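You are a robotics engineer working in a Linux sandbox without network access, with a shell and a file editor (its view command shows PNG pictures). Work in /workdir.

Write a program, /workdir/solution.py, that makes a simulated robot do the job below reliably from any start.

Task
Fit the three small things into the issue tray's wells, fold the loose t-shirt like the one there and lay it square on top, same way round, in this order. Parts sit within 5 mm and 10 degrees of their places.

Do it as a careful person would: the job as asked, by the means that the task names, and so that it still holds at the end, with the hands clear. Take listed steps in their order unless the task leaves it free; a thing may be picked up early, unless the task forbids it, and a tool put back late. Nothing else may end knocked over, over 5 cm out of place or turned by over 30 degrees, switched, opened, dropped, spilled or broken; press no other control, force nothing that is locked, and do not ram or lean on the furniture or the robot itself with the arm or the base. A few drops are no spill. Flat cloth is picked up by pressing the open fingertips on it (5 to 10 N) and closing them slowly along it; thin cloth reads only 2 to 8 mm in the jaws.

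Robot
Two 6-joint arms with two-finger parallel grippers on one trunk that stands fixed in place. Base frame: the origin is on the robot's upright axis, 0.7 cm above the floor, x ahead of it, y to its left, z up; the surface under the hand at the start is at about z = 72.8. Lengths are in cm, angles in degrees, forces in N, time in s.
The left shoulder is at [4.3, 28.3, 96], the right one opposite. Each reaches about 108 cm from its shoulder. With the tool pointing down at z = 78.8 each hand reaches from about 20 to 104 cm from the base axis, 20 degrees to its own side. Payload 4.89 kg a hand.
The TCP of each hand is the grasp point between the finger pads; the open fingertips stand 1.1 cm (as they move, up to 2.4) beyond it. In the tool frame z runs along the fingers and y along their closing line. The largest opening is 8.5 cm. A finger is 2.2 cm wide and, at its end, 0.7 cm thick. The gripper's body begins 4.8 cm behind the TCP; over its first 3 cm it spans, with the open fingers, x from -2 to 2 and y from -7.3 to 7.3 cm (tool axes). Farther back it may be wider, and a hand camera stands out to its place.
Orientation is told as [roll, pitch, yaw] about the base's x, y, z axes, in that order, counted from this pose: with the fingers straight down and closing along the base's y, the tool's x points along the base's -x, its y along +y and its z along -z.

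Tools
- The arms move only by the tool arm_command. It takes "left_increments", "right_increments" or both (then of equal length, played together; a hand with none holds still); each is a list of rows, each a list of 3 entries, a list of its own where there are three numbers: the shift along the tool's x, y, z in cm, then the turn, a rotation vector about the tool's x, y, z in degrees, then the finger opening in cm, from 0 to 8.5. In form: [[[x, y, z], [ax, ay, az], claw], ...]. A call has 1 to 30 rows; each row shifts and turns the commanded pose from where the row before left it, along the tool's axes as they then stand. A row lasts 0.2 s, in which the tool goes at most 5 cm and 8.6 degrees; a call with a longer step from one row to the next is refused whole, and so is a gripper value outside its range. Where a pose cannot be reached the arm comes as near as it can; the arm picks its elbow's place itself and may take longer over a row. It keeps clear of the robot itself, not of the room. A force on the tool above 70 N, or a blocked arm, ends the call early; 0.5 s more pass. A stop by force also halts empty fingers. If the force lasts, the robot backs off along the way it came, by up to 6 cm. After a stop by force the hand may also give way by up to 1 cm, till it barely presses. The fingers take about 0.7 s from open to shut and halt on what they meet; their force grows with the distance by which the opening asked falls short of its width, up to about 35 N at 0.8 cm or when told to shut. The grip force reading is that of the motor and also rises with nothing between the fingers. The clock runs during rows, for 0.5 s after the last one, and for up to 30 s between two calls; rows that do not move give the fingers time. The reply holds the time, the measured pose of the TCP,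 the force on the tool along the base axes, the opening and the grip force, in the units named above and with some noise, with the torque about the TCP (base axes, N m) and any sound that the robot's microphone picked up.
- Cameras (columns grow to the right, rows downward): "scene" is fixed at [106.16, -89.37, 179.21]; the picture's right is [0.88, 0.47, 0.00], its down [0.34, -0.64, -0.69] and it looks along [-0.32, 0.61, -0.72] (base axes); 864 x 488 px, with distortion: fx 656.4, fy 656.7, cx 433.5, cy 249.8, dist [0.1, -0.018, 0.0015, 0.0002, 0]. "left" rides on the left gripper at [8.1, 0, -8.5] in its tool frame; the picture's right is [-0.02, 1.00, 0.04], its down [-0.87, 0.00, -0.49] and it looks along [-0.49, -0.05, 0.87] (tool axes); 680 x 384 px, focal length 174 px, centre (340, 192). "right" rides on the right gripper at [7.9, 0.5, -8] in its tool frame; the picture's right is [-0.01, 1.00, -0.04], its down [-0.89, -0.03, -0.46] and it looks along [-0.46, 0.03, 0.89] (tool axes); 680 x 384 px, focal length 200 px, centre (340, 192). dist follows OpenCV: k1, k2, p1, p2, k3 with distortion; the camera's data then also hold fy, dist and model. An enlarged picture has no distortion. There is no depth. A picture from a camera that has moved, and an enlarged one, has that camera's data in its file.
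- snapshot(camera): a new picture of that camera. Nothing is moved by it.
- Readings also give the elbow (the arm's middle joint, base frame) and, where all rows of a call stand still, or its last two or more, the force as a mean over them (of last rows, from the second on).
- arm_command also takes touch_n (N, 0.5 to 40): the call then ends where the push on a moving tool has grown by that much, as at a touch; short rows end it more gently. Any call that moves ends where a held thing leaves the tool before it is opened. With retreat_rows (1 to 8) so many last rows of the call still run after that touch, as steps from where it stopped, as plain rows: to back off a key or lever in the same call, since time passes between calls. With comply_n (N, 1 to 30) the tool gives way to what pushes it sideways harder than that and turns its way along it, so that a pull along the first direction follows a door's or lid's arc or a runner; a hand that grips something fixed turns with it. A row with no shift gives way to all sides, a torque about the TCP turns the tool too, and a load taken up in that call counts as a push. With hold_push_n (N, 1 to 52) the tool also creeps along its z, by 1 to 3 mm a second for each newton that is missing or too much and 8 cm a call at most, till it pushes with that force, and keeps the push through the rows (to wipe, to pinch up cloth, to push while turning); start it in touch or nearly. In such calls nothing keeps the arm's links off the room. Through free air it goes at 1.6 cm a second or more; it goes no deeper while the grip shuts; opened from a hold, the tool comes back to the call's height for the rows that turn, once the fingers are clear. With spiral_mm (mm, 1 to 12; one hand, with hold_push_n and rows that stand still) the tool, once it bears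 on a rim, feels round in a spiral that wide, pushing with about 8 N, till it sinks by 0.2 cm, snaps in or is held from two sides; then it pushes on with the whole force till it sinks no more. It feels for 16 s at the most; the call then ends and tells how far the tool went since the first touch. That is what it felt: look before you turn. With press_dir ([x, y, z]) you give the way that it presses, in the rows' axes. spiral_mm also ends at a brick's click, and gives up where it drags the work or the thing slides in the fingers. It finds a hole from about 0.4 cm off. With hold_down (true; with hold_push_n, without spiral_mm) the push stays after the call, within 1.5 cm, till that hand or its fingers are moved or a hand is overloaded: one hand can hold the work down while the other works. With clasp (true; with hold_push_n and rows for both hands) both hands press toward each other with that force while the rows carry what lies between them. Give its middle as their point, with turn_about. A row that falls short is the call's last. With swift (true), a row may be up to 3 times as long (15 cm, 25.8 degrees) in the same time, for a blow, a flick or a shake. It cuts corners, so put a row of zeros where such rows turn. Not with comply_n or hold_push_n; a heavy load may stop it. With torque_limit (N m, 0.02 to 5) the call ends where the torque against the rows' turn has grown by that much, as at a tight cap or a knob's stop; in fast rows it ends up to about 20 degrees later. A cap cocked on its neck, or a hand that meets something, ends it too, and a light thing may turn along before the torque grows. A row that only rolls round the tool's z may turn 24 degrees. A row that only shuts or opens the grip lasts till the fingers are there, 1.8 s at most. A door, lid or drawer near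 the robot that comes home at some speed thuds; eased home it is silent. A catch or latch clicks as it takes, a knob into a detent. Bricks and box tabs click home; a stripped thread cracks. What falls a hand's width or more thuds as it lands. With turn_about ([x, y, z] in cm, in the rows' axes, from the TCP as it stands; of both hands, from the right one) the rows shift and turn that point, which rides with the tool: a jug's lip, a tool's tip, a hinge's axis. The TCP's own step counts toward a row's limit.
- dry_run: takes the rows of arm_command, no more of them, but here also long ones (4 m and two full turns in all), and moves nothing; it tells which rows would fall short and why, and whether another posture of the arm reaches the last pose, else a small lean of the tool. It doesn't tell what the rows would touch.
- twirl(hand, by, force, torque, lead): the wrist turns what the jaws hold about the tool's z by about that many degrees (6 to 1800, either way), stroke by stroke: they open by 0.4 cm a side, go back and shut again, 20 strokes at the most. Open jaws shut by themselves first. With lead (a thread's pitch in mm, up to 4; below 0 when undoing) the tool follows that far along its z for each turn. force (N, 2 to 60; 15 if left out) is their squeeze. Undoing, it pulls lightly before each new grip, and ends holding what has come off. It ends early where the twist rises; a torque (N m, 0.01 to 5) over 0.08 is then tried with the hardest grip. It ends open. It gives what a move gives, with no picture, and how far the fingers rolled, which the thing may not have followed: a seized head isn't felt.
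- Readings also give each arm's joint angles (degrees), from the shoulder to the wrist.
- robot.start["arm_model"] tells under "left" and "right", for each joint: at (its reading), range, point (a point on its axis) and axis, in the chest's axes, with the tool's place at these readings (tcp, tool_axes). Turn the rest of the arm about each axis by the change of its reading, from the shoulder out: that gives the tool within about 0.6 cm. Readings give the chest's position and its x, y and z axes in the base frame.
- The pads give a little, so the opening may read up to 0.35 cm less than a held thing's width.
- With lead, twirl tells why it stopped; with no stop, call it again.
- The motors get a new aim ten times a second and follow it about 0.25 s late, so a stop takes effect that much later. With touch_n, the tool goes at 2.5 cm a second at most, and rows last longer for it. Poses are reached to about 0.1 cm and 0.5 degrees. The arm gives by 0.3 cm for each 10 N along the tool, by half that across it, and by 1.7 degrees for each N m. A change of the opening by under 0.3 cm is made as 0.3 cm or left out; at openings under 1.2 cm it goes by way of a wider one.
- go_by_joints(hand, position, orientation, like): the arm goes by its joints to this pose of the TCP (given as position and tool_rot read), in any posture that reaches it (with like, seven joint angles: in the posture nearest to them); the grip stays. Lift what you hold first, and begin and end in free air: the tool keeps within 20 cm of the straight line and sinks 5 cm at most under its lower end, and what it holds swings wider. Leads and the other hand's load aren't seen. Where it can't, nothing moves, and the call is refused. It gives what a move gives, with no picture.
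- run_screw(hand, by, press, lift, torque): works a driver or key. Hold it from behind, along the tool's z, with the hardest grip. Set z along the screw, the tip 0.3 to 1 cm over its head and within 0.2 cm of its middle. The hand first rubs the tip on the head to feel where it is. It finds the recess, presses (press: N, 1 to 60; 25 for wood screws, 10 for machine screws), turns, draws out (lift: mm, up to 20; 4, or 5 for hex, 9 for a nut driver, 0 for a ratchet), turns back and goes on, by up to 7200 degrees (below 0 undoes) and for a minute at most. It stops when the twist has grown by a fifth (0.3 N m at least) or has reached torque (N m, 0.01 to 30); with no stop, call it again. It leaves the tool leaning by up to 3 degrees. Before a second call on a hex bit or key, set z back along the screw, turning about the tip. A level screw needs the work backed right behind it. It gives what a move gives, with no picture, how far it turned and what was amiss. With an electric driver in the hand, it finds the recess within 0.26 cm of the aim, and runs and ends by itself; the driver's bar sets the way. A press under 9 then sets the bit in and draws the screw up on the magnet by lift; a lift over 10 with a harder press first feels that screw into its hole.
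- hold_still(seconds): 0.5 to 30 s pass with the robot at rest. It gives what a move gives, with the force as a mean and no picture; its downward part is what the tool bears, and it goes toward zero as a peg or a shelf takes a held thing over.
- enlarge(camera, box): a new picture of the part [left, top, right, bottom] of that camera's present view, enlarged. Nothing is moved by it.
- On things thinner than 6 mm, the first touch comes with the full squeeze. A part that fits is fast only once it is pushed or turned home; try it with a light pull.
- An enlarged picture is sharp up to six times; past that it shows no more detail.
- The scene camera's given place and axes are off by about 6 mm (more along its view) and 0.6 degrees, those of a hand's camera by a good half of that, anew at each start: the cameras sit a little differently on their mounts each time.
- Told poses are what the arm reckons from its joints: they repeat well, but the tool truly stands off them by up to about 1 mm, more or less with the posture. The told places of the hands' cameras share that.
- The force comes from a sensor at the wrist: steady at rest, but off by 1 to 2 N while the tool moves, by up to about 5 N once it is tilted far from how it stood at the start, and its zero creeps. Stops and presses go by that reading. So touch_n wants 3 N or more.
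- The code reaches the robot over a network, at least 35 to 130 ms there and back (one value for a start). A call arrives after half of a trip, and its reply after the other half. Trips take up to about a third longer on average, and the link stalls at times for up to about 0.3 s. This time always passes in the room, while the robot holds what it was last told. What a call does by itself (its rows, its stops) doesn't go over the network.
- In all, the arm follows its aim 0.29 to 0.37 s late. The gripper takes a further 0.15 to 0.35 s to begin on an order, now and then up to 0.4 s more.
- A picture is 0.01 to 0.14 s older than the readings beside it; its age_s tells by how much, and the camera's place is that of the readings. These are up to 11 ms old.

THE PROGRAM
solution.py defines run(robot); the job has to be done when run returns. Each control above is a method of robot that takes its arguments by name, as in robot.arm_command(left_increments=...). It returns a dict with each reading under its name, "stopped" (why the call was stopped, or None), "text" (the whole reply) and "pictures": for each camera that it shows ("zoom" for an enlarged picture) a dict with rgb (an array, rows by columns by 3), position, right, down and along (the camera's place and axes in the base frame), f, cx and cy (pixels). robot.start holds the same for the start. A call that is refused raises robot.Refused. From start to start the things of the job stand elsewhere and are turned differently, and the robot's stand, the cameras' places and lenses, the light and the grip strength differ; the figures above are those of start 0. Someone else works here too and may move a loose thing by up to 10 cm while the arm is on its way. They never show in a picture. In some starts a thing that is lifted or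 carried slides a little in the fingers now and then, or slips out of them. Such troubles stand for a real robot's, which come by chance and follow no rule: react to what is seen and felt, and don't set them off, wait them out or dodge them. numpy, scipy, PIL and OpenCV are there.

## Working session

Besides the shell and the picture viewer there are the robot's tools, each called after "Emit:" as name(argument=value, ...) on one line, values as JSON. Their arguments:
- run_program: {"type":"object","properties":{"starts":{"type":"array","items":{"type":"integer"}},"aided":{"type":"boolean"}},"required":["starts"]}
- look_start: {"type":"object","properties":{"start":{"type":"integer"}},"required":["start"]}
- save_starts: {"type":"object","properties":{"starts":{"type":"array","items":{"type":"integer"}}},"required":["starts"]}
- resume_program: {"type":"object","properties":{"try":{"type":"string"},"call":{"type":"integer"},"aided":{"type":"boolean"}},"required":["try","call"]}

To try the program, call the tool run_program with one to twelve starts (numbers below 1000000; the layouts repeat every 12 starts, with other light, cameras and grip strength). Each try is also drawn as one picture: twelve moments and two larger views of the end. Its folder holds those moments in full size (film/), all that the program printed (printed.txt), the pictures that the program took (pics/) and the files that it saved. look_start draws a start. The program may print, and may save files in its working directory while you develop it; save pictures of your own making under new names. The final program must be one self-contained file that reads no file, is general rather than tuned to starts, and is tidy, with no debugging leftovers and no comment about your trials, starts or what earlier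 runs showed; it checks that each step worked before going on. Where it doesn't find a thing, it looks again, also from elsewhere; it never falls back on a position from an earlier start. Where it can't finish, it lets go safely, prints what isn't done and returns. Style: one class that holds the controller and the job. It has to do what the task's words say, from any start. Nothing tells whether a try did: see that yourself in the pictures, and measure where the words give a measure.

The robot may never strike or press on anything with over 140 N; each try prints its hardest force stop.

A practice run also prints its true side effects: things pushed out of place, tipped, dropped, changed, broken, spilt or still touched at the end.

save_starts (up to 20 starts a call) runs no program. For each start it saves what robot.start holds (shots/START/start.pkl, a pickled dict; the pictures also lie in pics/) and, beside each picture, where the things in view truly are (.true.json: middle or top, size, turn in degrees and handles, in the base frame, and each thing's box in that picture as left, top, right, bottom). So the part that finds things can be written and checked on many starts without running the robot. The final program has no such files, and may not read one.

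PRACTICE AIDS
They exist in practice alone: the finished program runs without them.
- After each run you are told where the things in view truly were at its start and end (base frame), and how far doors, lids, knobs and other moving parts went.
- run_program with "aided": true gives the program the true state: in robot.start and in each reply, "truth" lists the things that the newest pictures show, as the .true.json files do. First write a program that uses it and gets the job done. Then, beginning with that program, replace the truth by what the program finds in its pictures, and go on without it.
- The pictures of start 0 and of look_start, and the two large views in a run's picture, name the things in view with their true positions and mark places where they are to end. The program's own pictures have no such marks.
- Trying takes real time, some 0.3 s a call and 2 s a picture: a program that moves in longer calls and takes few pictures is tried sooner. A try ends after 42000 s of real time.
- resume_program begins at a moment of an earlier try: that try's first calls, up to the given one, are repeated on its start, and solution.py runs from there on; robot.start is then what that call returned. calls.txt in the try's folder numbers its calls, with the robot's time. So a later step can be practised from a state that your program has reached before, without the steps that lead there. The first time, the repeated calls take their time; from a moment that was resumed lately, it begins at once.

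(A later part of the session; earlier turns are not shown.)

```bash
cd /workdir && python3 -c "
import json,pickle
for s in range(4,20):
    T={}
    for c in ['scene','left','right']:
        for t in json.load(open(f'shots/{s}/pics/000_{c}.true.json'))['things']: T[t['name']]=t
    d=pickle.load(open(f'shots/{s}/start.pkl','rb'))
    print(s,'L',d['left_position'],'R',d['right_position'],'cam',d['pictures']['scene']['position'],[d['pictures'][c]['f'] for c in ['scene','left','right']], d['pictures']['left'].get('dist'))
    for n,t in T.items():
        t=dict(t);t.pop('box',0);t.pop('name')
        if 'own_corners' in t: print('   ',n,t['corners'],t['neck'],t['top_z'],t['lies_open'])
        elif 'size' not in t: print('   ',n,t)
        else: print('   ',n,t['centre'],t['size'],t['yaw'],t['tilt'])
"
```

```text
4 L [61.72, 19.93, 105.06] R [70.92, -38.12, 102.17] cam [114.01  40.08 155.06] [568.5, 178.2, 165.2] None
    log book [65.4, 29.3, 73.5] [7.5, 5.0, 1.8] -78.0 0
    earpiece case [95.2, -19.6, 73.8] [5.4, 5.4, 2.4] -79.0 0
    torch [86.1, -20.9, 77.3] [3.6, 3.6, 9.3] -125.0 0
    yellow t-shirt [[69.7, -22.6, 73.0], [106.1, -7.8, 72.8], [107.2, 41.9, 72.8], [76.0, 42.4, 74.0]] [98.6, 5.5, 73.2] 74.7 0.61
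    issue tray [88.7, -43.6, 73.7] [35.0, 53.0, 2.2] -91.0 0
    folded yellow t-shirt {'centre': [93.3, -43.7, 74.0], 'corners': [[74.7, -56.7, 74.1], [108.7, -55.8, 74.4], [107.0, -29.9, 74.9], [75.5, -31.8, 74.2]], 'top_z': 75.0}
5 L [54.18, 14.48, 103.7] R [60.0, -43.83, 99.35] cam [119.52  19.39 142.29] [544.3, 174.4, 159.8] None
    log book [65.9, 7.2, 74.6] [7.5, 5.0, 1.8] -101.0 0
    earpiece case [82.2, -30.7, 74.9] [5.4, 5.4, 2.4] -97.0 0
    torch [89.7, -25.3, 78.3] [3.6, 3.6, 9.3] -100.0 0
    yellow t-shirt [[64.6, -31.2, 74.1], [102.6, -21.2, 73.9], [110.1, 28.0, 73.9], [79.3, 32.4, 75.0]] [97.0, -7.1, 74.3] 75.8 0.61
    issue tray [80.8, -54.5, 74.8] [35.0, 53.0, 2.2] -99.0 0
    folded yellow t-shirt {'centre': [85.4, -55.2, 75.0], 'corners': [[65.3, -65.7, 75.1], [99.1, -69.2, 75.5], [100.8, -43.2, 75.9], [69.2, -41.1, 75.2]], 'top_z': 76.0}
6 L [60.81, 22.98, 98.96] R [62.72, -30.88, 96.59] cam [115.33 -47.37 153.4 ] [549.3, 161.3, 192.5] None
    log book [66.4, 18.5, 73.7] [7.5, 5.0, 1.8] -77.0 0
    earpiece case [87.8, -23.5, 74.0] [5.4, 5.4, 2.4] -66.0 0
    torch [93.2, -14.6, 77.4] [3.6, 3.6, 9.3] -78.0 0
    yellow t-shirt [[68.7, -25.4, 73.1], [105.7, -11.9, 72.9], [108.6, 37.7, 72.9], [77.5, 39.3, 74.1]] [98.7, 1.6, 73.4] 74.9 0.61
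    issue tray [87.0, -47.1, 73.9] [35.0, 53.0, 2.2] -93.0 0
    folded yellow t-shirt {'centre': [91.6, -47.4, 74.1], 'corners': [[72.5, -59.7, 74.2], [106.5, -60.0, 74.6], [105.8, -34.0, 75.0], [74.2, -34.8, 74.3]], 'top_z': 75.1}
7 L [60.78, 26.92, 102.69] R [69.27, -31.9, 98.29] cam [113.05 -69.05 137.51] [576.6, 187.1, 202.4] None
    log book [69.7, 28.1, 75.2] [7.5, 5.0, 1.8] -89.0 0
    earpiece case [92.0, -15.0, 75.5] [5.4, 5.4, 2.4] -90.0 0
    torch [85.8, -22.8, 79.0] [3.6, 3.6, 9.3] -71.0 0
    yellow t-shirt [[68.7, -23.9, 74.7], [105.6, -10.3, 74.5], [108.4, 39.4, 74.5], [77.3, 40.9, 75.7]] [98.6, 3.3, 74.9] 76.4 0.61
    issue tray [87.0, -45.5, 75.4] [35.0, 53.0, 2.2] -93.0 0
    folded yellow t-shirt {'centre': [91.6, -45.7, 75.7], 'corners': [[72.6, -58.1, 75.8], [106.6, -58.3, 76.1], [105.8, -32.4, 76.5], [74.2, -33.2, 75.9]], 'top_z': 76.7}
8 L [54.28, 14.1, 102.73] R [59.38, -40.57, 102.37] cam [ 97.51 -79.39 140.66] [548.8, 187.5, 198.9] None
    log book [66.2, 16.4, 74.5] [7.5, 5.0, 1.8] -117.0 0
    earpiece case [83.2, -26.8, 74.8] [5.4, 5.4, 2.4] -80.0 0
    torch [91.2, -20.8, 78.2] [3.6, 3.6, 9.3] -84.0 0
    yellow t-shirt [[65.3, -29.4, 73.9], [102.9, -18.1, 73.7], [108.9, 31.3, 73.7], [77.9, 34.7, 74.9]] [96.8, -4.2, 74.2] 75.7 0.61
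    issue tray [82.2, -52.1, 74.7] [35.0, 53.0, 2.2] -97.0 0
    folded yellow t-shirt {'centre': [86.8, -52.6, 74.9], 'corners': [[67.0, -63.8, 75.0], [100.9, -66.2, 75.4], [101.8, -40.2, 75.8], [70.1, -39.1, 75.1]], 'top_z': 75.9}
9 L [65.42, 22.27, 107.22] R [61.9, -30.82, 104.61] cam [110.34 -72.92 190.44] [666.4, 168.4, 198.5] None
    log book [69.5, 24.8, 74.1] [7.5, 5.0, 1.8] -126.0 0
    earpiece case [94.9, -26.3, 74.4] [5.4, 5.4, 2.4] -85.0 0
    torch [85.6, -25.4, 77.8] [3.6, 3.6, 9.3] -62.0 0
    yellow t-shirt [[67.8, -25.7, 73.5], [105.4, -14.3, 73.3], [111.1, 35.2, 73.3], [80.1, 38.4, 74.5]] [99.2, -0.3, 73.8] 75.3 0.61
    issue tray [84.8, -48.4, 74.3] [35.0, 53.0, 2.2] -97.0 0
    folded yellow t-shirt {'centre': [89.4, -48.9, 74.5], 'corners': [[69.7, -60.1, 74.6], [103.6, -62.3, 75.0], [104.4, -36.3, 75.4], [72.7, -35.4, 74.7]], 'top_z': 75.5}
10 L [52.27, 20.34, 102.76] R [57.07, -29.31, 98.48] cam [ 95.74 -68.09 149.92] [471.3, 180.6, 161.3] None
    log book [67.1, 31.0, 73.8] [7.5, 5.0, 1.8] -67.0 0
    earpiece case [91.8, -23.4, 74.1] [5.4, 5.4, 2.4] -97.0 0
    torch [92.1, -15.6, 77.5] [3.6, 3.6, 9.3] -111.0 0
    yellow t-shirt [[68.2, -24.4, 73.2], [105.2, -11.0, 73.0], [108.2, 38.7, 73.0], [77.1, 40.3, 74.2]] [98.3, 2.6, 73.5] 75.0 0.61
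    issue tray [86.4, -46.1, 74.0] [35.0, 53.0, 2.2] -94.0 0
    folded yellow t-shirt {'centre': [91.0, -46.4, 74.2], 'corners': [[72.0, -58.7, 74.3], [105.9, -59.1, 74.7], [105.3, -33.1, 75.1], [73.7, -33.8, 74.4]], 'top_z': 75.2}
11 L [65.26, 33.54, 102.62] R [70.84, -23.55, 98.28] cam [109.62 -58.87 142.73] [531.1, 184.7, 163.3] None
    log book [63.8, 29.1, 74.6] [7.5, 5.0, 1.8] -67.0 0
    earpiece case [91.1, -9.7, 74.9] [5.4, 5.4, 2.4] -97.0 0
    torch [83.7, -13.4, 78.4] [3.6, 3.6, 9.3] -67.0 0
    yellow t-shirt [[70.3, -16.8, 74.1], [105.7, 0.4, 73.9], [103.5, 50.1, 73.9], [72.4, 48.5, 75.1]] [97.4, 13.2, 74.3] 75.8 0.61
    issue tray [90.7, -36.5, 74.8] [35.0, 53.0, 2.2] -88.0 0
    folded yellow t-shirt {'centre': [95.3, -36.3, 75.1], 'corners': [[77.6, -50.5, 75.2], [111.5, -47.3, 75.5], [108.1, -21.6, 75.9], [76.7, -25.6, 75.2]], 'top_z': 76.0}
    new speaker [81.3, 61.9, 74.4] [4.0, 4.0, 1.3] -52.0 0
12 L [64.25, 22.85, 102.27] R [67.19, -31.33, 104.43] cam [105.1   39.72 161.65] [488.6, 185.0, 182.0] None
    log book [69.2, 30.0, 73.7] [7.5, 5.0, 1.8] -82.0 0
    earpiece case [94.9, -23.9, 74.0] [5.4, 5.4, 2.4] -130.0 0
    torch [85.1, -25.2, 77.5] [3.6, 3.6, 9.3] -109.0 0
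    yellow t-shirt [[67.7, -24.9, 73.2], [105.1, -12.9, 73.0], [110.0, 36.6, 73.0], [79.0, 39.4, 74.2]] [98.7, 1.0, 73.4] 74.9 0.61
    issue tray [85.1, -47.3, 73.9] [35.0, 53.0, 2.2] -96.0 0
    folded yellow t-shirt {'centre': [89.7, -47.7, 74.2], 'corners': [[70.1, -59.3, 74.3], [104.1, -60.9, 74.6], [104.4, -35.0, 75.0], [72.8, -34.5, 74.4]], 'top_z': 75.2}
13 L [63.48, 23.0, 106.26] R [56.33, -32.12, 102.28] cam [109.97 -67.48 138.89] [573.8, 187.3, 201.1] None
    log book [65.4, 26.2, 75.1] [7.5, 5.0, 1.8] -97.0 0
    earpiece case [93.4, -15.4, 75.4] [5.4, 5.4, 2.4] -85.0 0
    torch [80.3, -20.1, 78.8] [3.6, 3.6, 9.3] -106.0 0
    yellow t-shirt [[67.9, -20.5, 74.6], [104.5, -6.3, 74.4], [106.5, 43.4, 74.4], [75.3, 44.3, 75.5]] [97.3, 7.1, 74.8] 76.3 0.61
    issue tray [86.6, -41.9, 75.3] [35.0, 53.0, 2.2] -92.0 0
    folded yellow t-shirt {'centre': [91.2, -42.0, 75.5], 'corners': [[72.4, -54.7, 75.6], [106.4, -54.4, 76.0], [105.2, -28.4, 76.4], [73.6, -29.8, 75.7]], 'top_z': 76.5}
14 L [54.33, 13.88, 106.46] R [60.48, -42.6, 101.03] cam [ 93.61  45.2  151.71] [493.6, 163.2, 178.7] None
    log book [66.8, 20.0, 74.4] [7.5, 5.0, 1.8] -89.0 0
    earpiece case [89.8, -24.7, 74.7] [5.4, 5.4, 2.4] -105.0 0
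    torch [82.9, -30.4, 78.1] [3.6, 3.6, 9.3] -94.0 0
    yellow t-shirt [[65.0, -28.4, 73.8], [103.0, -18.4, 73.7], [110.6, 30.7, 73.7], [79.8, 35.2, 74.8]] [97.4, -4.3, 74.1] 75.6 0.61
    issue tray [81.1, -51.7, 74.6] [35.0, 53.0, 2.2] -99.0 0
    folded yellow t-shirt {'centre': [85.7, -52.4, 74.8], 'corners': [[65.5, -62.8, 74.9], [99.4, -66.4, 75.3], [101.1, -40.4, 75.7], [69.5, -38.2, 75.0]], 'top_z': 75.8}
15 L [53.99, 14.95, 98.81] R [49.4, -26.51, 107.14] cam [ 80.89 -71.03 154.19] [455.9, 191.3, 196.9] None
    log book [70.0, 30.8, 74.4] [7.5, 5.0, 1.8] -92.0 0
    earpiece case [93.0, -20.7, 74.7] [5.4, 5.4, 2.4] -58.0 0
    torch [85.4, -22.4, 78.1] [3.6, 3.6, 9.3] -106.0 0
    yellow t-shirt [[69.0, -25.5, 73.8], [106.1, -12.4, 73.7], [109.6, 37.2, 73.7], [78.5, 39.1, 74.8]] [99.3, 1.2, 74.1] 75.6 0.61
16 L [64.42, 30.38, 101.84] R [59.43, -29.27, 99.76] cam [120.8  -24.95 162.27] [510.6, 202.6, 164.2] None
    log book [65.4, 29.3, 73.5] [7.5, 5.0, 1.8] -78.0 0
    earpiece case [95.2, -19.6, 73.8] [5.4, 5.4, 2.4] -79.0 0
    torch [86.1, -20.9, 77.3] [3.6, 3.6, 9.3] -125.0 0
    yellow t-shirt [[69.7, -22.6, 73.0], [106.1, -7.8, 72.8], [107.2, 41.9, 72.8], [76.0, 42.4, 74.0]] [98.6, 5.5, 73.2] 74.7 0.61
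    issue tray [88.7, -43.6, 73.7] [35.0, 53.0, 2.2] -91.0 0
    folded yellow t-shirt {'centre': [93.3, -43.7, 74.0], 'corners': [[74.7, -56.7, 74.1], [108.7, -55.8, 74.4], [107.0, -29.9, 74.9], [75.5, -31.8, 74.2]], 'top_z': 75.0}
17 L [64.21, 8.16, 101.58] R [53.83, -34.97, 97.32] cam [101.18  36.69 142.34] [496.2, 165.4, 202.2] None
    log book [65.9, 7.2, 74.6] [7.5, 5.0, 1.8] -101.0 0
    earpiece case [82.2, -30.7, 74.9] [5.4, 5.4, 2.4] -97.0 0
    torch [89.7, -25.3, 78.3] [3.6, 3.6, 9.3] -100.0 0
    yellow t-shirt [[64.6, -31.2, 74.1], [102.6, -21.2, 73.9], [110.1, 28.0, 73.9], [79.3, 32.4, 75.0]] [97.0, -7.1, 74.3] 75.8 0.61
    issue tray [80.8, -54.5, 74.8] [35.0, 53.0, 2.2] -99.0 0
    folded yellow t-shirt {'centre': [85.4, -55.2, 75.0], 'corners': [[65.2, -65.7, 75.1], [99.1, -69.2, 75.5], [100.7, -43.2, 75.9], [69.2, -41.1, 75.2]], 'top_z': 76.0}
18 L [56.9, 23.32, 101.06] R [62.65, -34.11, 103.19] cam [115.12 -48.74 152.76] [531.2, 169.9, 197.4] None
    log book [66.4, 18.5, 73.7] [7.5, 5.0, 1.8] -77.0 0
    earpiece case [87.8, -23.5, 74.0] [5.4, 5.4, 2.4] -66.0 0
    torch [93.2, -14.6, 77.4] [3.6, 3.6, 9.3] -78.0 0
    yellow t-shirt [[68.7, -25.4, 73.1], [105.7, -11.9, 72.9], [108.6, 37.7, 72.9], [77.5, 39.3, 74.1]] [98.7, 1.6, 73.4] 74.9 0.61
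    issue tray [87.0, -47.1, 73.9] [35.0, 53.0, 2.2] -93.0 0
    folded yellow t-shirt {'centre': [91.6, -47.4, 74.1], 'corners': [[72.5, -59.7, 74.2], [106.5, -60.0, 74.6], [105.8, -34.0, 75.0], [74.2, -34.8, 74.3]], 'top_z': 75.1}
19 L [54.24, 25.47, 106.88] R [62.45, -30.95, 103.02] cam [ 93.34 -69.81 149.71] [486.7, 176.6, 191.1] None
    log book [69.7, 28.1, 75.2] [7.5, 5.0, 1.8] -89.0 0
    earpiece case [92.0, -15.0, 75.5] [5.4, 5.4, 2.4] -90.0 0
    torch [85.8, -22.8, 79.0] [3.6, 3.6, 9.3] -71.0 0
    yellow t-shirt [[68.7, -23.9, 74.7], [105.6, -10.3, 74.5], [108.4, 39.4, 74.5], [77.3, 40.9, 75.7]] [98.6, 3.3, 74.9] 76.4 0.61
    issue tray [87.0, -45.5, 75.4] [35.0, 53.0, 2.2] -93.0 0
    folded yellow t-shirt {'centre': [91.6, -45.7, 75.7], 'corners': [[72.6, -58.1, 75.8], [106.6, -58.3, 76.1], [105.8, -32.4, 76.5], [74.2, -33.2, 75.9]], 'top_z': 76.7}
```

Emit:
look_start(start=4)

```text
clock: 0.0
left_position: [61.72, 19.93, 105.06]
left_tool_rot: [0.0, 0.0, -0.1]
left_wrist_force: [0.0, 0.0, 0.0]
left_wrist_torque: [0.0, 0.0, 0.0]
left_grip_width: 8.5
left_grasp_force: 0.1
left_joint angles: [8.7, 13.7, 0.0, 88.2, 101.9, 90.0, 8.6]
left_elbow: [15.8, 39.79, 137.33]
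right_position: [70.92, -38.12, 102.17]
right_tool_rot: [0.0, 0.0, 0.0]
right_wrist_force: [0.0, 0.0, 0.0]
right_wrist_torque: [0.0, 0.0, 0.0]
right_grip_width: 8.5
right_grasp_force: 0.1
right_joint angles: [-8.4, 21.5, 0.0, 82.1, 103.6, 90.0, -8.4]
right_elbow: [21.5, -43.6, 135.61]
chest position: [-0.01, -0.0, 96.0]
chest axes: [[1.0, -0.0004, 0.0], [0.0004, 1.0, 0.0], [0.0, 0.0, 1.0]]
pictures: runs/002_start4/pics/000_scene.png, runs/002_start4/pics/000_right.png, runs/002_start4/pics/000_left.png
```

View /workdir/runs/002_start4/pics/000_scene.png

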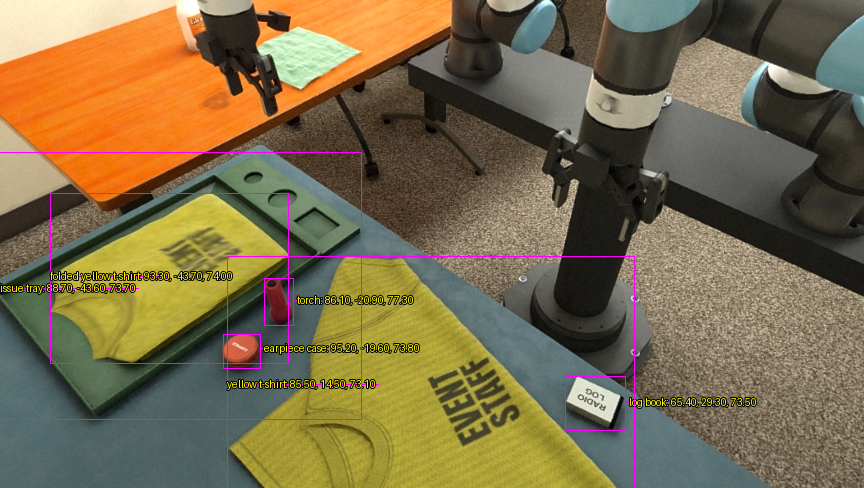

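```bash
mkdir -p /workdir/dev && cd /workdir && cat > dev/util.py <<'EOF'
import numpy as np, cv2, json, pickle
from PIL import Image
def project(cam,P):
    P=np.asarray(P,float)-np.asarray(cam['position'])
    z=P@np.asarray(cam['along']); zz=np.maximum(z,1e-3)
    x=P@np.asarray(cam['right'])/zz; y=P@np.asarray(cam['down'])/zz
    d=cam.get('dist')
    if d is not None:
        k1,k2,p1,p2,k3=d; r=np.minimum(x*x+y*y,2.0); g=1+k1*r+k2*r*r+k3*r**3
        x,y=x*g+2*p1*x*y+p2*(r+2*x*x), y*g+p1*(r+2*y*y)+2*p2*x*y
    u=cam['f']*x+cam['cx']; v=cam.get('fy',cam['f'])*y+cam['cy']
    return np.stack([np.where(z>0,u,-1e4),np.where(z>0,v,-1e4)],-1)
def ortho(cam,z,x0=50,x1=125,y0=-75,y1=65,s=10,grid=True):
    xs=x1-(np.arange(int((x1-x0)*s))+.5)/s; ys=y1-(np.arange(int((y1-y0)*s))+.5)/s
    X,Y=np.meshgrid(xs,ys,indexing='ij')
    uv=project(cam,np.stack([X,Y,np.full_like(X,z)],-1)).astype(np.float32)-0.5
    im=cv2.remap(np.ascontiguousarray(cam['rgb']),uv[...,0],uv[...,1],cv2.INTER_CUBIC)
    if grid:
        o=im.copy()
        for x in range(int(np.ceil(x0/10))*10,int(x1)+1,10):
            r=int((x1-x)*s); cv2.line(o,(0,r),(im.shape[1],r),(255,255,255),1)
        for y in range(int(np.ceil(y0/10))*10,int(y1)+1,10):
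            c=int((y1-y)*s); cv2.line(o,(c,0),(c,im.shape[0]),(255,255,255),1)
        im=cv2.addWeighted(im,.75,o,.25,0)
        for x in range(int(np.ceil(x0/10))*10,int(x1)+1,10):
            cv2.putText(im,str(x),(2,int((x1-x)*s)-2),0,.4,(255,255,255))
        for y in range(int(np.ceil(y0/10))*10,int(y1)+1,10):
            cv2.putText(im,str(y),(int((y1-y)*s)+2,12),0,.4,(255,255,255))
    return im
def load(path):
    c=json.load(open(path.replace('.png','.json'))); c['rgb']=np.array(Image.open(path).convert('RGB')); return c
def save(p,im): Image.fromarray(im).save(p)
def truth(s):
    T={}
    for c in ['scene','left','right']:
        for t in json.load(open(f'/workdir/shots/{s}/pics/000_{c}.true.json'))['things']: T[t['name']]=t
    return T
def start(s): return pickle.load(open(f'/workdir/shots/{s}/start.pkl','rb'))
EOF
cd dev && python3 -c "
from util import *
a=ortho(start(9)['pictures']['scene'],73.8); b=ortho(start(12)['pictures']['scene'],73.8)
save('../pics/o.png',np.vstack([a[50:700],b[50:700]]))
"
```

```text
(no output)
```

View /workdir/pics/o.png

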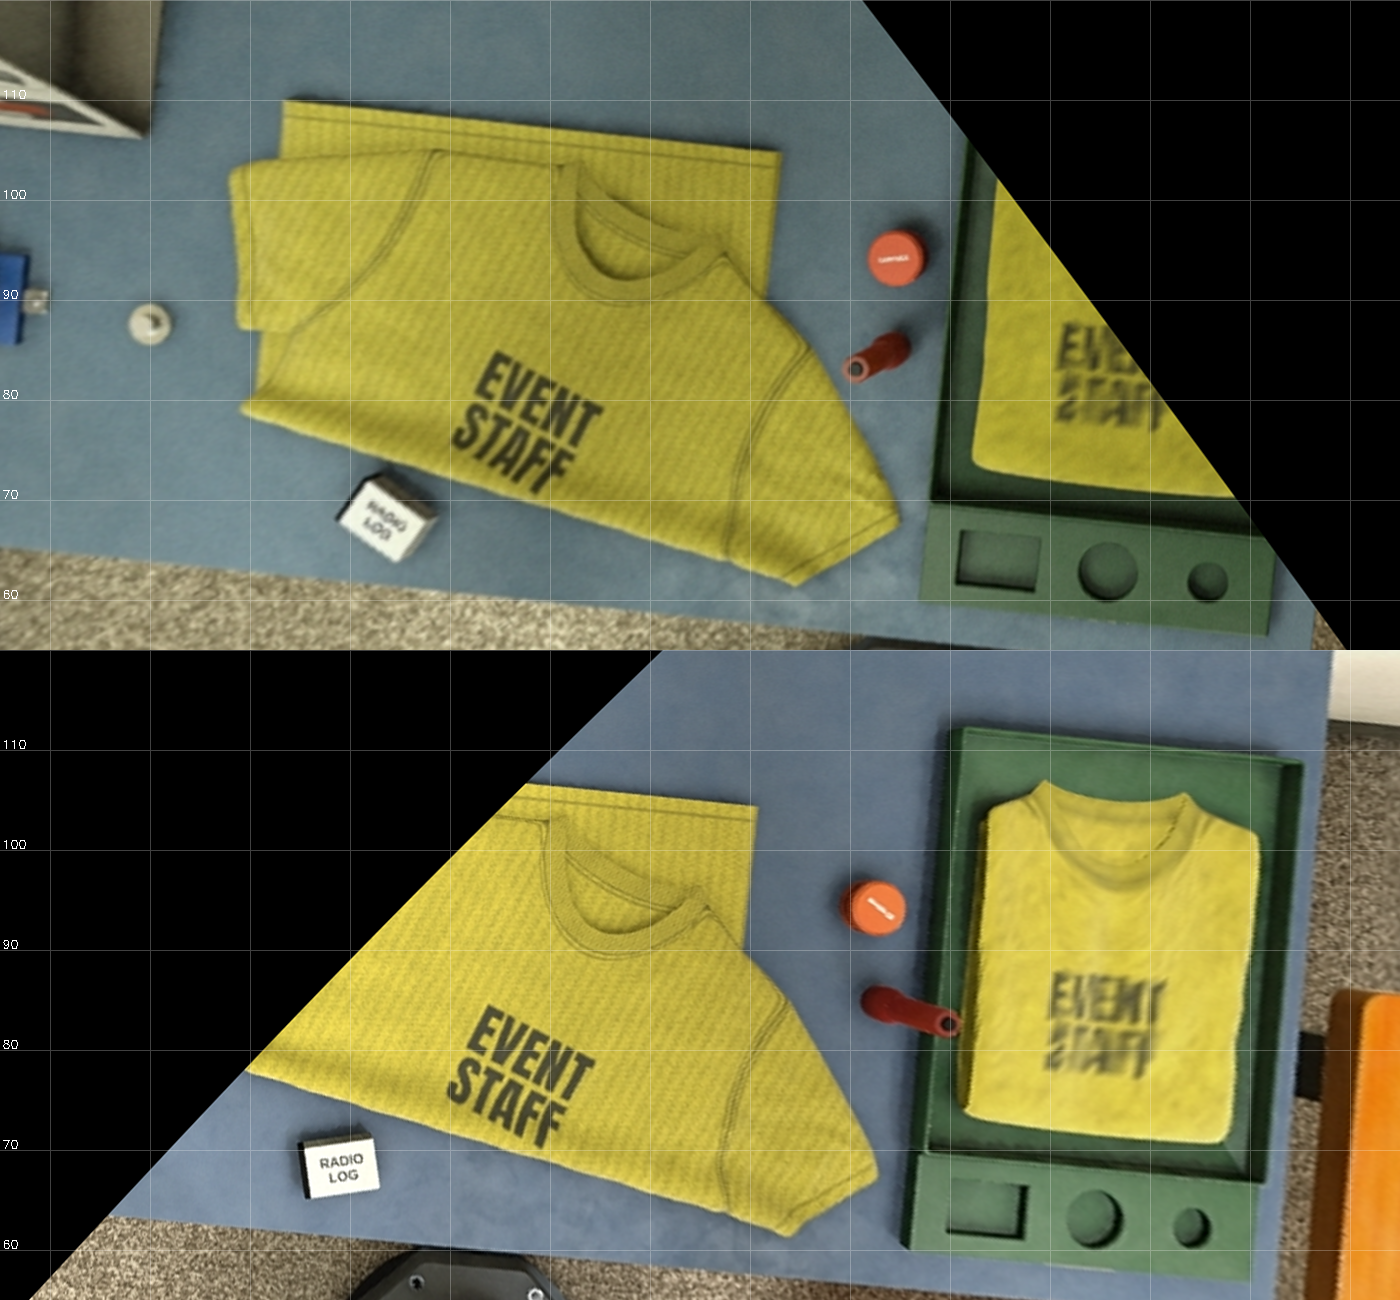

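```bash
cd /workdir && cat > dev/base.py <<'EOF'
import time, os, json, pickle
import numpy as np
from scipy.spatial.transform import Rotation as Rot, Slerp
DOWN = np.diag([-1.0, 1.0, -1.0])
HANDS = ("left", "right")
def ori(yaw=0.0, lean=0.0, toward=0.0):
    """fingers lean by `lean` deg toward azimuth `toward`"""
    a = np.radians(toward)
    ax = np.array([np.sin(a), -np.cos(a), 0.0])
    return Rot.from_rotvec(ax*np.radians(lean)).as_matrix() @ Rot.from_euler('z', yaw, degrees=True).as_matrix() @ DOWN
class C:
    def __init__(s, robot):
        s.r = robot; s.last = robot.start; s.n = 0
        s.cmd = {h: s.pose(h) for h in HANDS}
        s.claw = {h: min(8.5, s.last[h+'_grip_width']) for h in HANDS}
        for h in HANDS:
            if s.claw[h] < 1.5 and s.last[h+'_grasp_force']>5: s.claw[h] = 0.0
        s.t0 = time.time()
    def pose(s, h):
        return np.array(s.last[h+'_position'], float), Rot.from_euler('xyz', s.last[h+'_tool_rot'], degrees=True).as_matrix() @ DOWN
    def log(s, tag, hands=HANDS):
        l = s.last
        print(f"[{time.time()-s.t0:6.1f} t={l['clock']}] {tag} stop={l['stopped']}", *[f"\n     {h[0]} {l[h+'_position']} {l[h+'_tool_rot']} F{l[h+'_wrist_force']} w{l[h+'_grip_width']} g{l[h+'_grasp_force']} cmd{np.round(s.cmd[h][0],2)}" for h in hands])
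    def play(s, paths, tag='', **kw):
        """paths: hand -> list of (p,R,claw)"""
        n = len(next(iter(paths.values())))
        for i in range(0, n, 30):
            args = {}
            for h, path in paths.items():
                p, R = s.cmd[h]; rows = []
                for q, Q, c in path[i:i+30]:
                    rows.append([[float(v) for v in R.T@(q-p)], [float(v) for v in Rot.from_matrix(R.T@Q).as_rotvec(degrees=True)], float(np.clip(c,0,8.5))])
                    p, R = np.array(q,float), Q; s.claw[h] = c
                s.cmd[h] = (p, R); args[h+'_increments'] = rows
            s.last = s.r.arm_command(**args, **kw)
            s.log(tag, list(paths))
            if s.last['stopped'] or 'hold_push_n' in kw:
                for h in paths: s.cmd[h] = s.pose(h)
            if s.last['stopped']: return False
        return True
    def seg(s, goals, speed=20., turn=35., rows=1, frm=None):
        full = {}; n = rows
        for h, g in goals.items():
            p0, R0, c0 = frm[h] if frm else (*s.cmd[h], s.claw[h])
            g = tuple(g)+(None,)*(3-len(g))
            p = p0 if g[0] is None else np.array(g[0], float); R = R0 if g[1] is None else g[1]; c = c0 if g[2] is None else g[2]
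            w = Rot.from_matrix(R@R0.T).as_rotvec()
            full[h] = (p0, R0, c0, p, w, c)
            n = max(n, int(np.ceil(np.linalg.norm(p-p0)/(speed*.2))), int(np.ceil(np.degrees(np.linalg.norm(w))/(turn*.2))))
        return {h: [(p0+(p-p0)*k/n, Rot.from_rotvec(w*k/n).as_matrix()@R0, c0+(c-c0)*k/n) for k in range(1, n+1)] for h, (p0, R0, c0, p, w, c) in full.items()}
    def move(s, goals, speed=20., turn=35., rows=1, tag='move', **kw):
        return s.play(s.seg(goals, speed, turn, rows), tag, **kw)
    def via(s, wps, speed=20., turn=35., tag='via', **kw):
        out = {h: [] for h in wps[0]}; frm = None
        for g in wps:
            sg = s.seg(g, speed, turn, 1, frm)
            for h in out: out[h] += sg[h]
            frm = {h: out[h][-1] for h in out}
        return s.play(out, tag, **kw)
    def snap(s, cam):
        r = s.r.snapshot(camera=cam); s.seen = r
        return r['pictures'][cam]
    def zoom(s, cam, box):
        r = s.r.enlarge(camera=cam, box=box); s.seen = r
        return r['pictures']['zoom']
    def shirt(s):
        for t in s.seen.get('truth', []):
            if t['name']=='yellow t-shirt': print('   TRUTH', {k:v for k,v in t.items() if k not in('name','box')}); return t
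EOF
cat > dev/e1.py <<'EOF'
def run(robot):
    print(os.getcwd(), os.listdir('.'))
    c = C(robot)
    print([k for k in robot.start], robot.start.get('truth'))
    c.move({'left': ([78,12,118], ori(0), 8.5), 'right': ([72,-47,105], ori(0), 8.5)})
    print(c.last['text'], list(c.last.keys()), list(c.last['pictures'].keys()))
    p = c.snap('left'); print(c.seen['text'], list(c.seen.keys())); c.log('snap')
    p = c.zoom('left', [140,0,540,226]); print({k:(v.shape if k=='rgb' else v) for k,v in p.items()}); c.log('zoom')
    p = c.snap('right')
    p = c.zoom('right', [220,20,460,155]); print({k:(v.shape if k=='rgb' else v) for k,v in p.items()})
    c.move({'left': ([93,22,79], ori(0), 4.0), 'right': ([58,-8,90], ori(0,50,40), 8.5)})
    c.move({'left': ([93,22,73],)}, speed=2.5, touch_n=4, tag='touch')
    print(c.last['text'])
    c.move({'left': (None,)}, rows=3, tag='still')
    c.move({'left': (None,)}, rows=4, hold_push_n=7, tag='push')
    c.move({'left': (None,None,0)}, rows=10, hold_push_n=7, tag='close')
    print(c.last['text'])
    c.snap('left')
    p = c.cmd['left'][0]
    c.move({'left': (p+[0,0,6],)}, speed=8)
    c.snap('scene'); c.shirt(); c.snap('left')
    c.move({'left': (p+[0,0,20],)}, speed=10)
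    c.snap('scene'); c.shirt(); c.snap('right')
    c.move({'left': (p+[0,0,0.5],)}, speed=10)
    c.move({'left': (None,None,4)}, rows=4)
    c.move({'left': ([78,12,118], ori(0), 8.5)})
    c.snap('scene'); c.shirt()
    c.zoom('left', [140,0,540,226]); c.log('end')
EOF
cat dev/base.py dev/e1.py > solution.py
```

```text
(no output)
```

Emit:
run_program(starts=[9], aided=true)

```text
start 9: the program ran to its end; ended at 31 s after 22 calls; force stops 0; side effects: none; picture: runs/003_start9/film.png
truly, at the start (base frame, cm): log book middle [69.5, 24.8, 74.1], turned -126.0 degrees; earpiece case middle [94.9, -26.3, 74.4], turned -85.0 degrees; torch middle [85.6, -25.4, 77.8], turned -62.0 degrees; yellow t-shirt middle [87.0, 9.9, 73.6], its own corners (two of the hem, then the upper outer ends) [[111.1, 35.2, 73.3], [105.4, -14.3, 73.3], [70.4, -25.2, 73.4], [105.0, 37.7, 73.4]], the middle of its top edge [99.2, -0.3, 73.8], 61% lying open; issue tray middle [84.8, -48.4, 74.3], turned -97.0 degrees; folded yellow t-shirt middle [89.4, -48.9, 74.5]
truly, at the end (base frame, cm): log book middle [69.5, 24.8, 74.1], turned -126.0 degrees; earpiece case middle [94.9, -26.3, 74.4], turned -85.0 degrees; torch middle [85.6, -25.4, 77.8], turned -62.0 degrees; yellow t-shirt middle [88.7, 11.8, 74.3], its own corners (two of the hem, then the upper outer ends) [[111.6, 35.5, 73.3], [105.4, -12.4, 73.3], [77.6, -19.1, 73.4], [96.5, 28.2, 73.7]], the middle of its top edge [99.1, 12.2, 73.8], 48% lying open
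rce: [-0.05, -0.24, 7.23]
left_wrist_torque: [0.05, -0.04, -0.02]
left_grip_width: 0.28
left_grasp_force: 41.6
left_joint angles: [4.3, 71.3, 0.0, 32.7, 104.2, 90.1, 4.2]
left_elbow: [46.11, 38.31, 109.61]
right_position: [57.83, -8.04, 90.03]
right_tool_rot: [37.5, -35.9, -12.5]
right_wrist_force: [-1.6, -0.6, 0.0]
right_mean force: [-1.53, -0.63, 0.03]
right_wrist_torque: [0.16, -0.23, -0.11]
right_grip_width: 8.52
right_grasp_force: 0.1
right_joint angles: [12.4, 26.2, 0.0, 129.9, 202.6, 69.0, 21.4]
right_elbow: [24.22, -37.29, 134.1]
left joints allow a turn about the tool's z of: [180.0, -170.0]
chest position: [-0.03, 0.01, 96.01]
chest axes: [[1.0, 0.0, 0.0002], [0.0, 1.0, 0.0], [-0.0002, 0.0, 1.0]]
[ 193.4 t=17.8] move stop=None 
     l [93.08, 21.93, 81.57] [0.0, 0.0, -0.1] F[0.2, -0.8, -1.4] w0.28 g41.7 cmd[93.08 21.98 82.  ]
   TRUTH {'centre': [87.3, 10.5, 74.1], 'corners': [[69.3, -24.3, 73.5], [105.7, -12.5, 73.3], [110.1, 34.5, 73.3], [82.6, 37.7, 73.6]], 'top_z': 80.0, 'own_corners': [[110.1, 34.5, 73.3], [105.7, -12.5, 73.3], [71.9, -23.7, 73.4], [103.0, 35.6, 73.5]], 'lies_open': 0.55, 'neck': [99.5, 2.8, 73.8]}
[ 261.1 t=20.3] move stop=None 
     l [92.97, 22.02, 95.52] [-0.1, -0.1, -0.1] F[0.0, -1.1, -0.8] w0.28 g41.8 cmd[93.08 21.98 96.  ]
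   TRUTH {'centre': [88.8, 11.2, 77.4], 'corners': [[71.0, -15.3, 73.3], [105.4, -12.4, 73.3], [110.8, 35.2, 73.3], [88.4, 37.0, 73.4]], 'top_z': 93.9, 'own_corners': [[110.8, 35.2, 73.3], [105.4, -12.4, 73.3], [77.6, -19.1, 73.4], [95.6, 27.4, 76.1]], 'lies_open': 0.45, 'neck': [99.1, 12.0, 75.4]}
[ 350.2 t=23.3] move stop=None 
     l [93.16, 22.0, 76.74] [0.0, -0.3, -0.1] F[-1.6, 0.7, 10.7] w0.28 g41.8 cmd[93.08 21.98 76.5 ]
[ 427.8 t=27.4] move stop=None 
     l [93.16, 21.89, 77.02] [0.0, -0.4, 0.0] F[0.0, -0.5, 1.4] w3.96 g0.0 cmd[93.08 21.98 76.5 ]
[ 453.6 t=30.6] move stop=None 
     l [78.08, 12.03, 117.59] [-0.2, 0.0, 0.0] F[-0.2, -0.2, 0.1] w8.52 g0.1 cmd[ 78.  12. 118.]
   TRUTH {'centre': [88.7, 11.8, 74.3], 'corners': [[71.0, -15.3, 73.3], [105.4, -12.4, 73.3], [111.6, 35.5, 73.3], [87.4, 38.3, 74.2]], 'top_z': 79.8, 'own_corners': [[111.6, 35.5, 73.3], [105.4, -12.4, 73.3], [77.6, -19.1, 73.4], [96.5, 28.2, 73.7]], 'lies_open': 0.48, 'neck': [99.1, 12.2, 73.8]}
[ 454.9 t=30.6] end stop=None 
     l [78.08, 12.03, 117.59] [-0.2, 0.0, 0.0] F[-0.2, -0.2, 0.1] w8.52 g0.1 cmd[ 78.  12. 118.] 
     r [57.85, -8.03, 90.02] [37.5, -35.9, -12.5] F[-1.9, -0.7, -0.1] w8.52 g0.1 cmd[58. -8. 90.]
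```

```bash
cd /workdir; ls -R runs/003_start9; cat runs/003_start9/calls.txt; cut -c1-400 runs/003_start9/printed.txt | head -150
```

```text
runs/003_start9:
calls.txt
film
film.png
pics
printed.txt
solution.py

runs/003_start9/film:
00_0s.png
01_6s.png
02_6s.png
03_11s.png
04_16s.png
05_18s.png
06_18s.png
07_20s.png
08_27s.png
09_31s.png
10_31s.png
11_31s.png

runs/003_start9/pics:
000_left.json
000_left.png
000_right.json
000_right.png
000_scene.json
000_scene.png
002_left.json
002_left.png
003_zoom.json
003_zoom.png
004_right.json
004_right.png
005_zoom.json
005_zoom.png
013_left.json
013_left.png
016_scene.json
016_scene.png
017_left.json
017_left.png
019_scene.json
019_scene.png
020_right.json
020_right.png
025_scene.json
025_scene.png
026_zoom.json
026_zoom.png
1 2.0 s arm_command
2 2.1 s snapshot
3 2.2 s enlarge
4 2.3 s snapshot
5 2.4 s enlarge
6 5.8 s arm_command
7 8.2 s arm_command
8 9.5 s arm_command
9 11.1 s arm_command
10 16.1 s arm_command
11 16.2 s snapshot
12 17.8 s arm_command
13 17.9 s snapshot
14 18.0 s snapshot
15 20.3 s arm_command
16 20.4 s snapshot
17 20.5 s snapshot
18 23.3 s arm_command
19 27.4 s arm_command
20 30.6 s arm_command
21 30.7 s snapshot
22 30.8 s enlarge
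/workdir/runs/003_start9 ['.link', 'solution.py', 'printed.txt', 'pics']
['stopped', 'text', 'clock', 'left_position', 'left_tool_rot', 'left_wrist_force', 'left_wrist_torque', 'left_grip_width', 'left_grasp_force', 'left_joint angles', 'left_elbow', 'right_position', 'right_tool_rot', 'right_wrist_force', 'right_wrist_torque', 'right_grip_width', 'right_grasp_force', 'right_joint angles', 'right_elbow', 'chest position', 'chest axes', 'truth', 'pictures', 'arm_model']
[   1.2 t=2.0] move stop=None 
     l [77.95, 11.96, 117.96] [0.1, -0.1, 0.0] F[0.0, 0.0, -0.4] w8.52 g0.1 cmd[ 78.  12. 118.] 
     r [71.97, -47.03, 104.94] [0.0, 0.0, 0.0] F[0.0, 0.3, -0.2] w8.52 g0.0 cmd[ 72. -47. 105.]
clock: 2.0
left_position: [77.95, 11.96, 117.96]
left_tool_rot: [0.1, -0.1, 0.0]
left_wrist_force: [0.0, 0.0, -0.4]
left_wrist_torque: [-0.01, -0.01, -0.01]
left_grip_width: 8.52
left_grasp_force: 0.1
left_joint angles: [12.8, 49.2, 0.0, 12.8, 62.0, 90.1, 12.8]
left_elbow: [37.21, 34.22, 123.8]
right_position: [71.97, -47.03, 104.94]
right_tool_rot: [0.0, 0.0, 0.0]
right_wrist_force: [0.0, 0.3, -0.2]
right_wrist_torque: [-0.07, 0.0, 0.03]
right_grip_width: 8.52
right_grasp_force: 0.0
right_joint angles: [-16.0, 22.2, 0.0, 76.9, 99.1, 90.0, -16.1]
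right_elbow: [21.59, -45.84, 135.29]
left joints allow a turn about the tool's z of: [180.0, -160.0]
right joints allow a turn about the tool's z of: [190.0, -160.0]
chest position: [0.0, -0.0, 96.01]
chest axes: [[1.0, -0.0001, -0.0001], [0.0001, 1.0, 0.0], [0.0001, 0.0, 1.0]] ['stopped', 'text', 'clock', 'left_position', 'left_tool_rot', 'left_wrist_force', 'left_wrist_torque', 'left_grip_width', 'left_grasp_force', 'left_joint angles', 'left_elbow', 'right_position', 'right_tool_rot', 'right_wrist_force', 'right_wrist_torque', 'right_grip_width', 'right_grasp_force', 'right_joint angles', 'r
taken ['stopped', 'text', 'taken', 'truth', 'pictures']
[   1.7 t=2.0] snap stop=None 
     l [77.95, 11.96, 117.96] [0.1, -0.1, 0.0] F[0.0, 0.0, -0.4] w8.52 g0.1 cmd[ 78.  12. 118.] 
     r [71.97, -47.03, 104.94] [0.0, 0.0, 0.0] F[0.0, 0.3, -0.2] w8.52 g0.0 cmd[ 72. -47. 105.]
{'position': array([ 69.7 ,  11.38, 125.9 ]), 'right': array([0.0068, 0.9987, 0.0506]), 'down': array([ 0.9116, -0.0271,  0.4104]), 'along': array([ 0.4112,  0.0433, -0.9105]), 'f': 286.1, 'cx': 340.0, 'cy': 326.2, 'age_s': 0.095, 'rgb': (384, 680, 3)}
[   2.0 t=2.0] zoom stop=None 
     l [77.95, 11.96, 117.96] [0.1, -0.1, 0.0] F[0.0, 0.0, -0.4] w8.52 g0.1 cmd[ 78.  12. 118.] 
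     r [71.97, -47.03, 104.94] [0.0, 0.0, 0.0] F[0.0, 0.3, -0.2] w8.52 g0.0 cmd[ 72. -47. 105.]
{'position': array([ 64.3 , -47.55, 112.82]), 'right': array([0.0171, 0.9997, 0.0145]), 'down': array([ 0.9047, -0.0216,  0.4254]), 'along': array([ 0.4257,  0.0059, -0.9049]), 'f': 562.4, 'cx': 340.0, 'cy': 488.1, 'age_s': 0.085, 'rgb': (384, 680, 3)}
[   4.8 t=5.8] move stop=None 
     l [93.02, 22.06, 79.02] [-0.1, 0.1, 0.0] F[-0.7, -0.4, 0.7] w3.96 g0.0 cmd[93. 22. 79.] 
     r [57.83, -8.03, 90.02] [37.5, -35.9, -12.5] F[-1.4, -0.7, -0.1] w8.52 g0.1 cmd[58. -8. 90.]
[  19.4 t=8.2] touch stop=stopped in row 9 (left hand): the force on the tool changed by as much as was asked; the commanded pose now lies on the row's line, as far along as the tool got 
     l [93.12, 21.96, 75.92] [-0.1, 0.0, 0.0] F[-0.6, -0.4, 3.0] w3.96 g0.3 cmd[93. 22. 73.]
clock: 8.2
left_position: [93.12, 21.96, 75.92]
left_tool_rot: [-0.1, 0.0, 0.0]
left_wrist_force: [-0.6, -0.4, 3.0]
left_wrist_torque: [0.08, -0.01, 0.0]
left_grip_width: 3.96
left_grasp_force: 0.3
left_joint angles: [4.3, 71.5, 0.0, 32.4, 103.8, 89.9, 4.3]
left_elbow: [46.1, 38.3, 109.5]
right_position: [57.84, -8.04, 90.02]
right_tool_rot: [37.5, -35.9, -12.5]
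right_wrist_force: [-1.4, -0.7, 0.0]
right_wrist_torque: [0.17, -0.22, -0.09]
right_grip_width: 8.52
right_grasp_force: 0.0
right_joint angles: [12.4, 26.2, 0.0, 129.9, 202.6, 69.0, 21.4]
right_elbow: [24.22, -37.29, 134.1]
left joints allow a turn about the tool's z of: [180.0, -170.0]
chest position: [-0.01, 0.01, 96.01]
chest axes: [[1.0, 0.0, 0.0001], [0.0, 1.0, 0.0], [-0.0001, 0.0, 1.0]]
stopped in row 9 (left hand): the force on the tool changed by as much as was asked; the commanded pose now lies on the row's line, as far along as the tool got
[  36.5 t=9.5] still stop=None 
     l [93.12, 21.96, 75.93] [-0.1, 0.0, 0.0] F[-0.6, -0.6, 2.8] w3.96 g0.2 cmd[93.12 21.96 75.92]
[  57.5 t=11.1] push stop=None 
     l [93.07, 21.96, 75.83] [-0.1, 0.0, 0.0] F[-1.2, -0.1, 6.1] w3.96 g0.4 cmd[93.12 21.96 75.92]
[ 147.8 t=16.1] close stop=None 
     l [93.08, 21.98, 76.0] [0.1, -0.2, -0.1] F[0.0, 0.8, 7.5] w0.28 g41.6 cmd[93.07 21.96 75.83]
clock: 16.1
left_position: [93.08, 21.98, 76.0]
left_tool_rot: [0.1, -0.2, -0.1]
left_wrist_force: [0.0, 0.8, 7.5]
left_mean force: [-0.05, -0.24, 7.23]
left_wrist_torque: [0.05, -0.04, -0.02]
left_grip_width: 0.28
left_grasp_force: 41.6
left_joint angles: [4.3, 71.3, 0.0, 32.7, 104.2, 90.1, 4.2]
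left_elbow: [46.11, 38.31, 109.61]
right_position: [57.83, -8.04, 90.03]
right_tool_rot: [37.5, -35.9, -12.5]
right_wrist_force: [-1.6, -0.6, 0.0]
right_mean force: [-1.53, -0.63, 0.03]
right_wrist_torque: [0.16, -0.23, -0.11]
right_grip_width: 8.52
right_grasp_force: 0.1
right_joint angles: [12.4, 26.2, 0.0, 129.9, 202.6, 69.0, 21.4]
right_elbow: [24.22, -37.29, 134.1]
left joints allow a turn about the tool's z of: [180.0, -170.0]
chest position: [-0.03, 0.01, 96.01]
chest axes: [[1.0, 0.0, 0.0002], [0.0, 1.0, 0.0], [-0.0002, 0.0, 1.0]]
[ 193.4 t=17.8] move stop=None 
     l [93.08, 21.93, 81.57] [0.0, 0.0, -0.1] F[0.2, -0.8, -1.4] w0.28 g41.7 cmd[93.08 21.98 82.  ]
   TRUTH {'centre': [87.3, 10.5, 74.1], 'corners': [[69.3, -24.3, 73.5], [105.7, -12.5, 73.3], [110.1, 34.5, 73.3], [82.6, 37.7, 73.6]], 'top_z': 80.0, 'own_corners': [[110.1, 34.5, 73.3], [105.7, -12.5, 73.3], [71.9, -23.7, 73.4], [103.0, 35.6, 73.5]], 'lies_open': 0.55, 'neck': [99.5, 2.8, 73.8]}
[ 261.1 t=20.3] move stop=None 
     l [92.97, 22.02, 95.52] [-0.1, -0.1, -0.1] F[0.0, -1.1, -0.8] w0.28 g41.8 cmd[93.08 21.98 96.  ]
   TRUTH {'centre': [88.8, 11.2, 77.4], 'corners': [[71.0, -15.3, 73.3], [105.4, -12.4, 73.3], [110.8, 35.2, 73.3], [88.4, 37.0, 73.4]], 'top_z': 93.9, 'own_corners': [[110.8, 35.2, 73.3], [105.4, -12.4, 73.3], [77.6, -19.1, 73.4], [95.6, 27.4, 76.1]], 'lies_open': 0.45, 'neck': [99.1, 12.0, 75.4]}
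[ 350.2 t=23.3] move stop=None 
     l [93.16, 22.0, 76.74] [0.0, -0.3, -0.1] F[-1.6, 0.7, 10.7] w0.28 g41.8 cmd[93.08 21.98 76.5 ]
[ 427.8 t=27.4] move stop=None 
     l [93.16, 21.89, 77.02] [0.0, -0.4, 0.0] F[0.0, -0.5, 1.4] w3.96 g0.0 cmd[93.08 21.98 76.5 ]
[ 453.6 t=30.6] move stop=None 
     l [78.08, 12.03, 117.59] [-0.2, 0.0, 0.0] F[-0.2, -0.2, 0.1] w8.52 g0.1 cmd[ 78.  12. 118.]
   TRUTH {'centre': [88.7, 11.8, 74.3], 'corners': [[71.0, -15.3, 73.3], [105.4, -12.4, 73.3], [111.6, 35.5, 73.3], [87.4, 38.3, 74.2]], 'top_z': 79.8, 'own_corners': [[111.6, 35.5, 73.3], [105.4, -12.4, 73.3], [77.6, -19.1, 73.4], [96.5, 28.2, 73.7]], 'lies_open': 0.48, 'neck': [99.1, 12.2, 73.8]}
[ 454.9 t=30.6] end stop=None 
     l [78.08, 12.03, 117.59] [-0.2, 0.0, 0.0] F[-0.2, -0.2, 0.1] w8.52 g0.1 cmd[ 78.  12. 118.] 
     r [57.85, -8.03, 90.02] [37.5, -35.9, -12.5] F[-1.9, -0.7, -0.1] w8.52 g0.1 cmd[58. -8. 90.]
```

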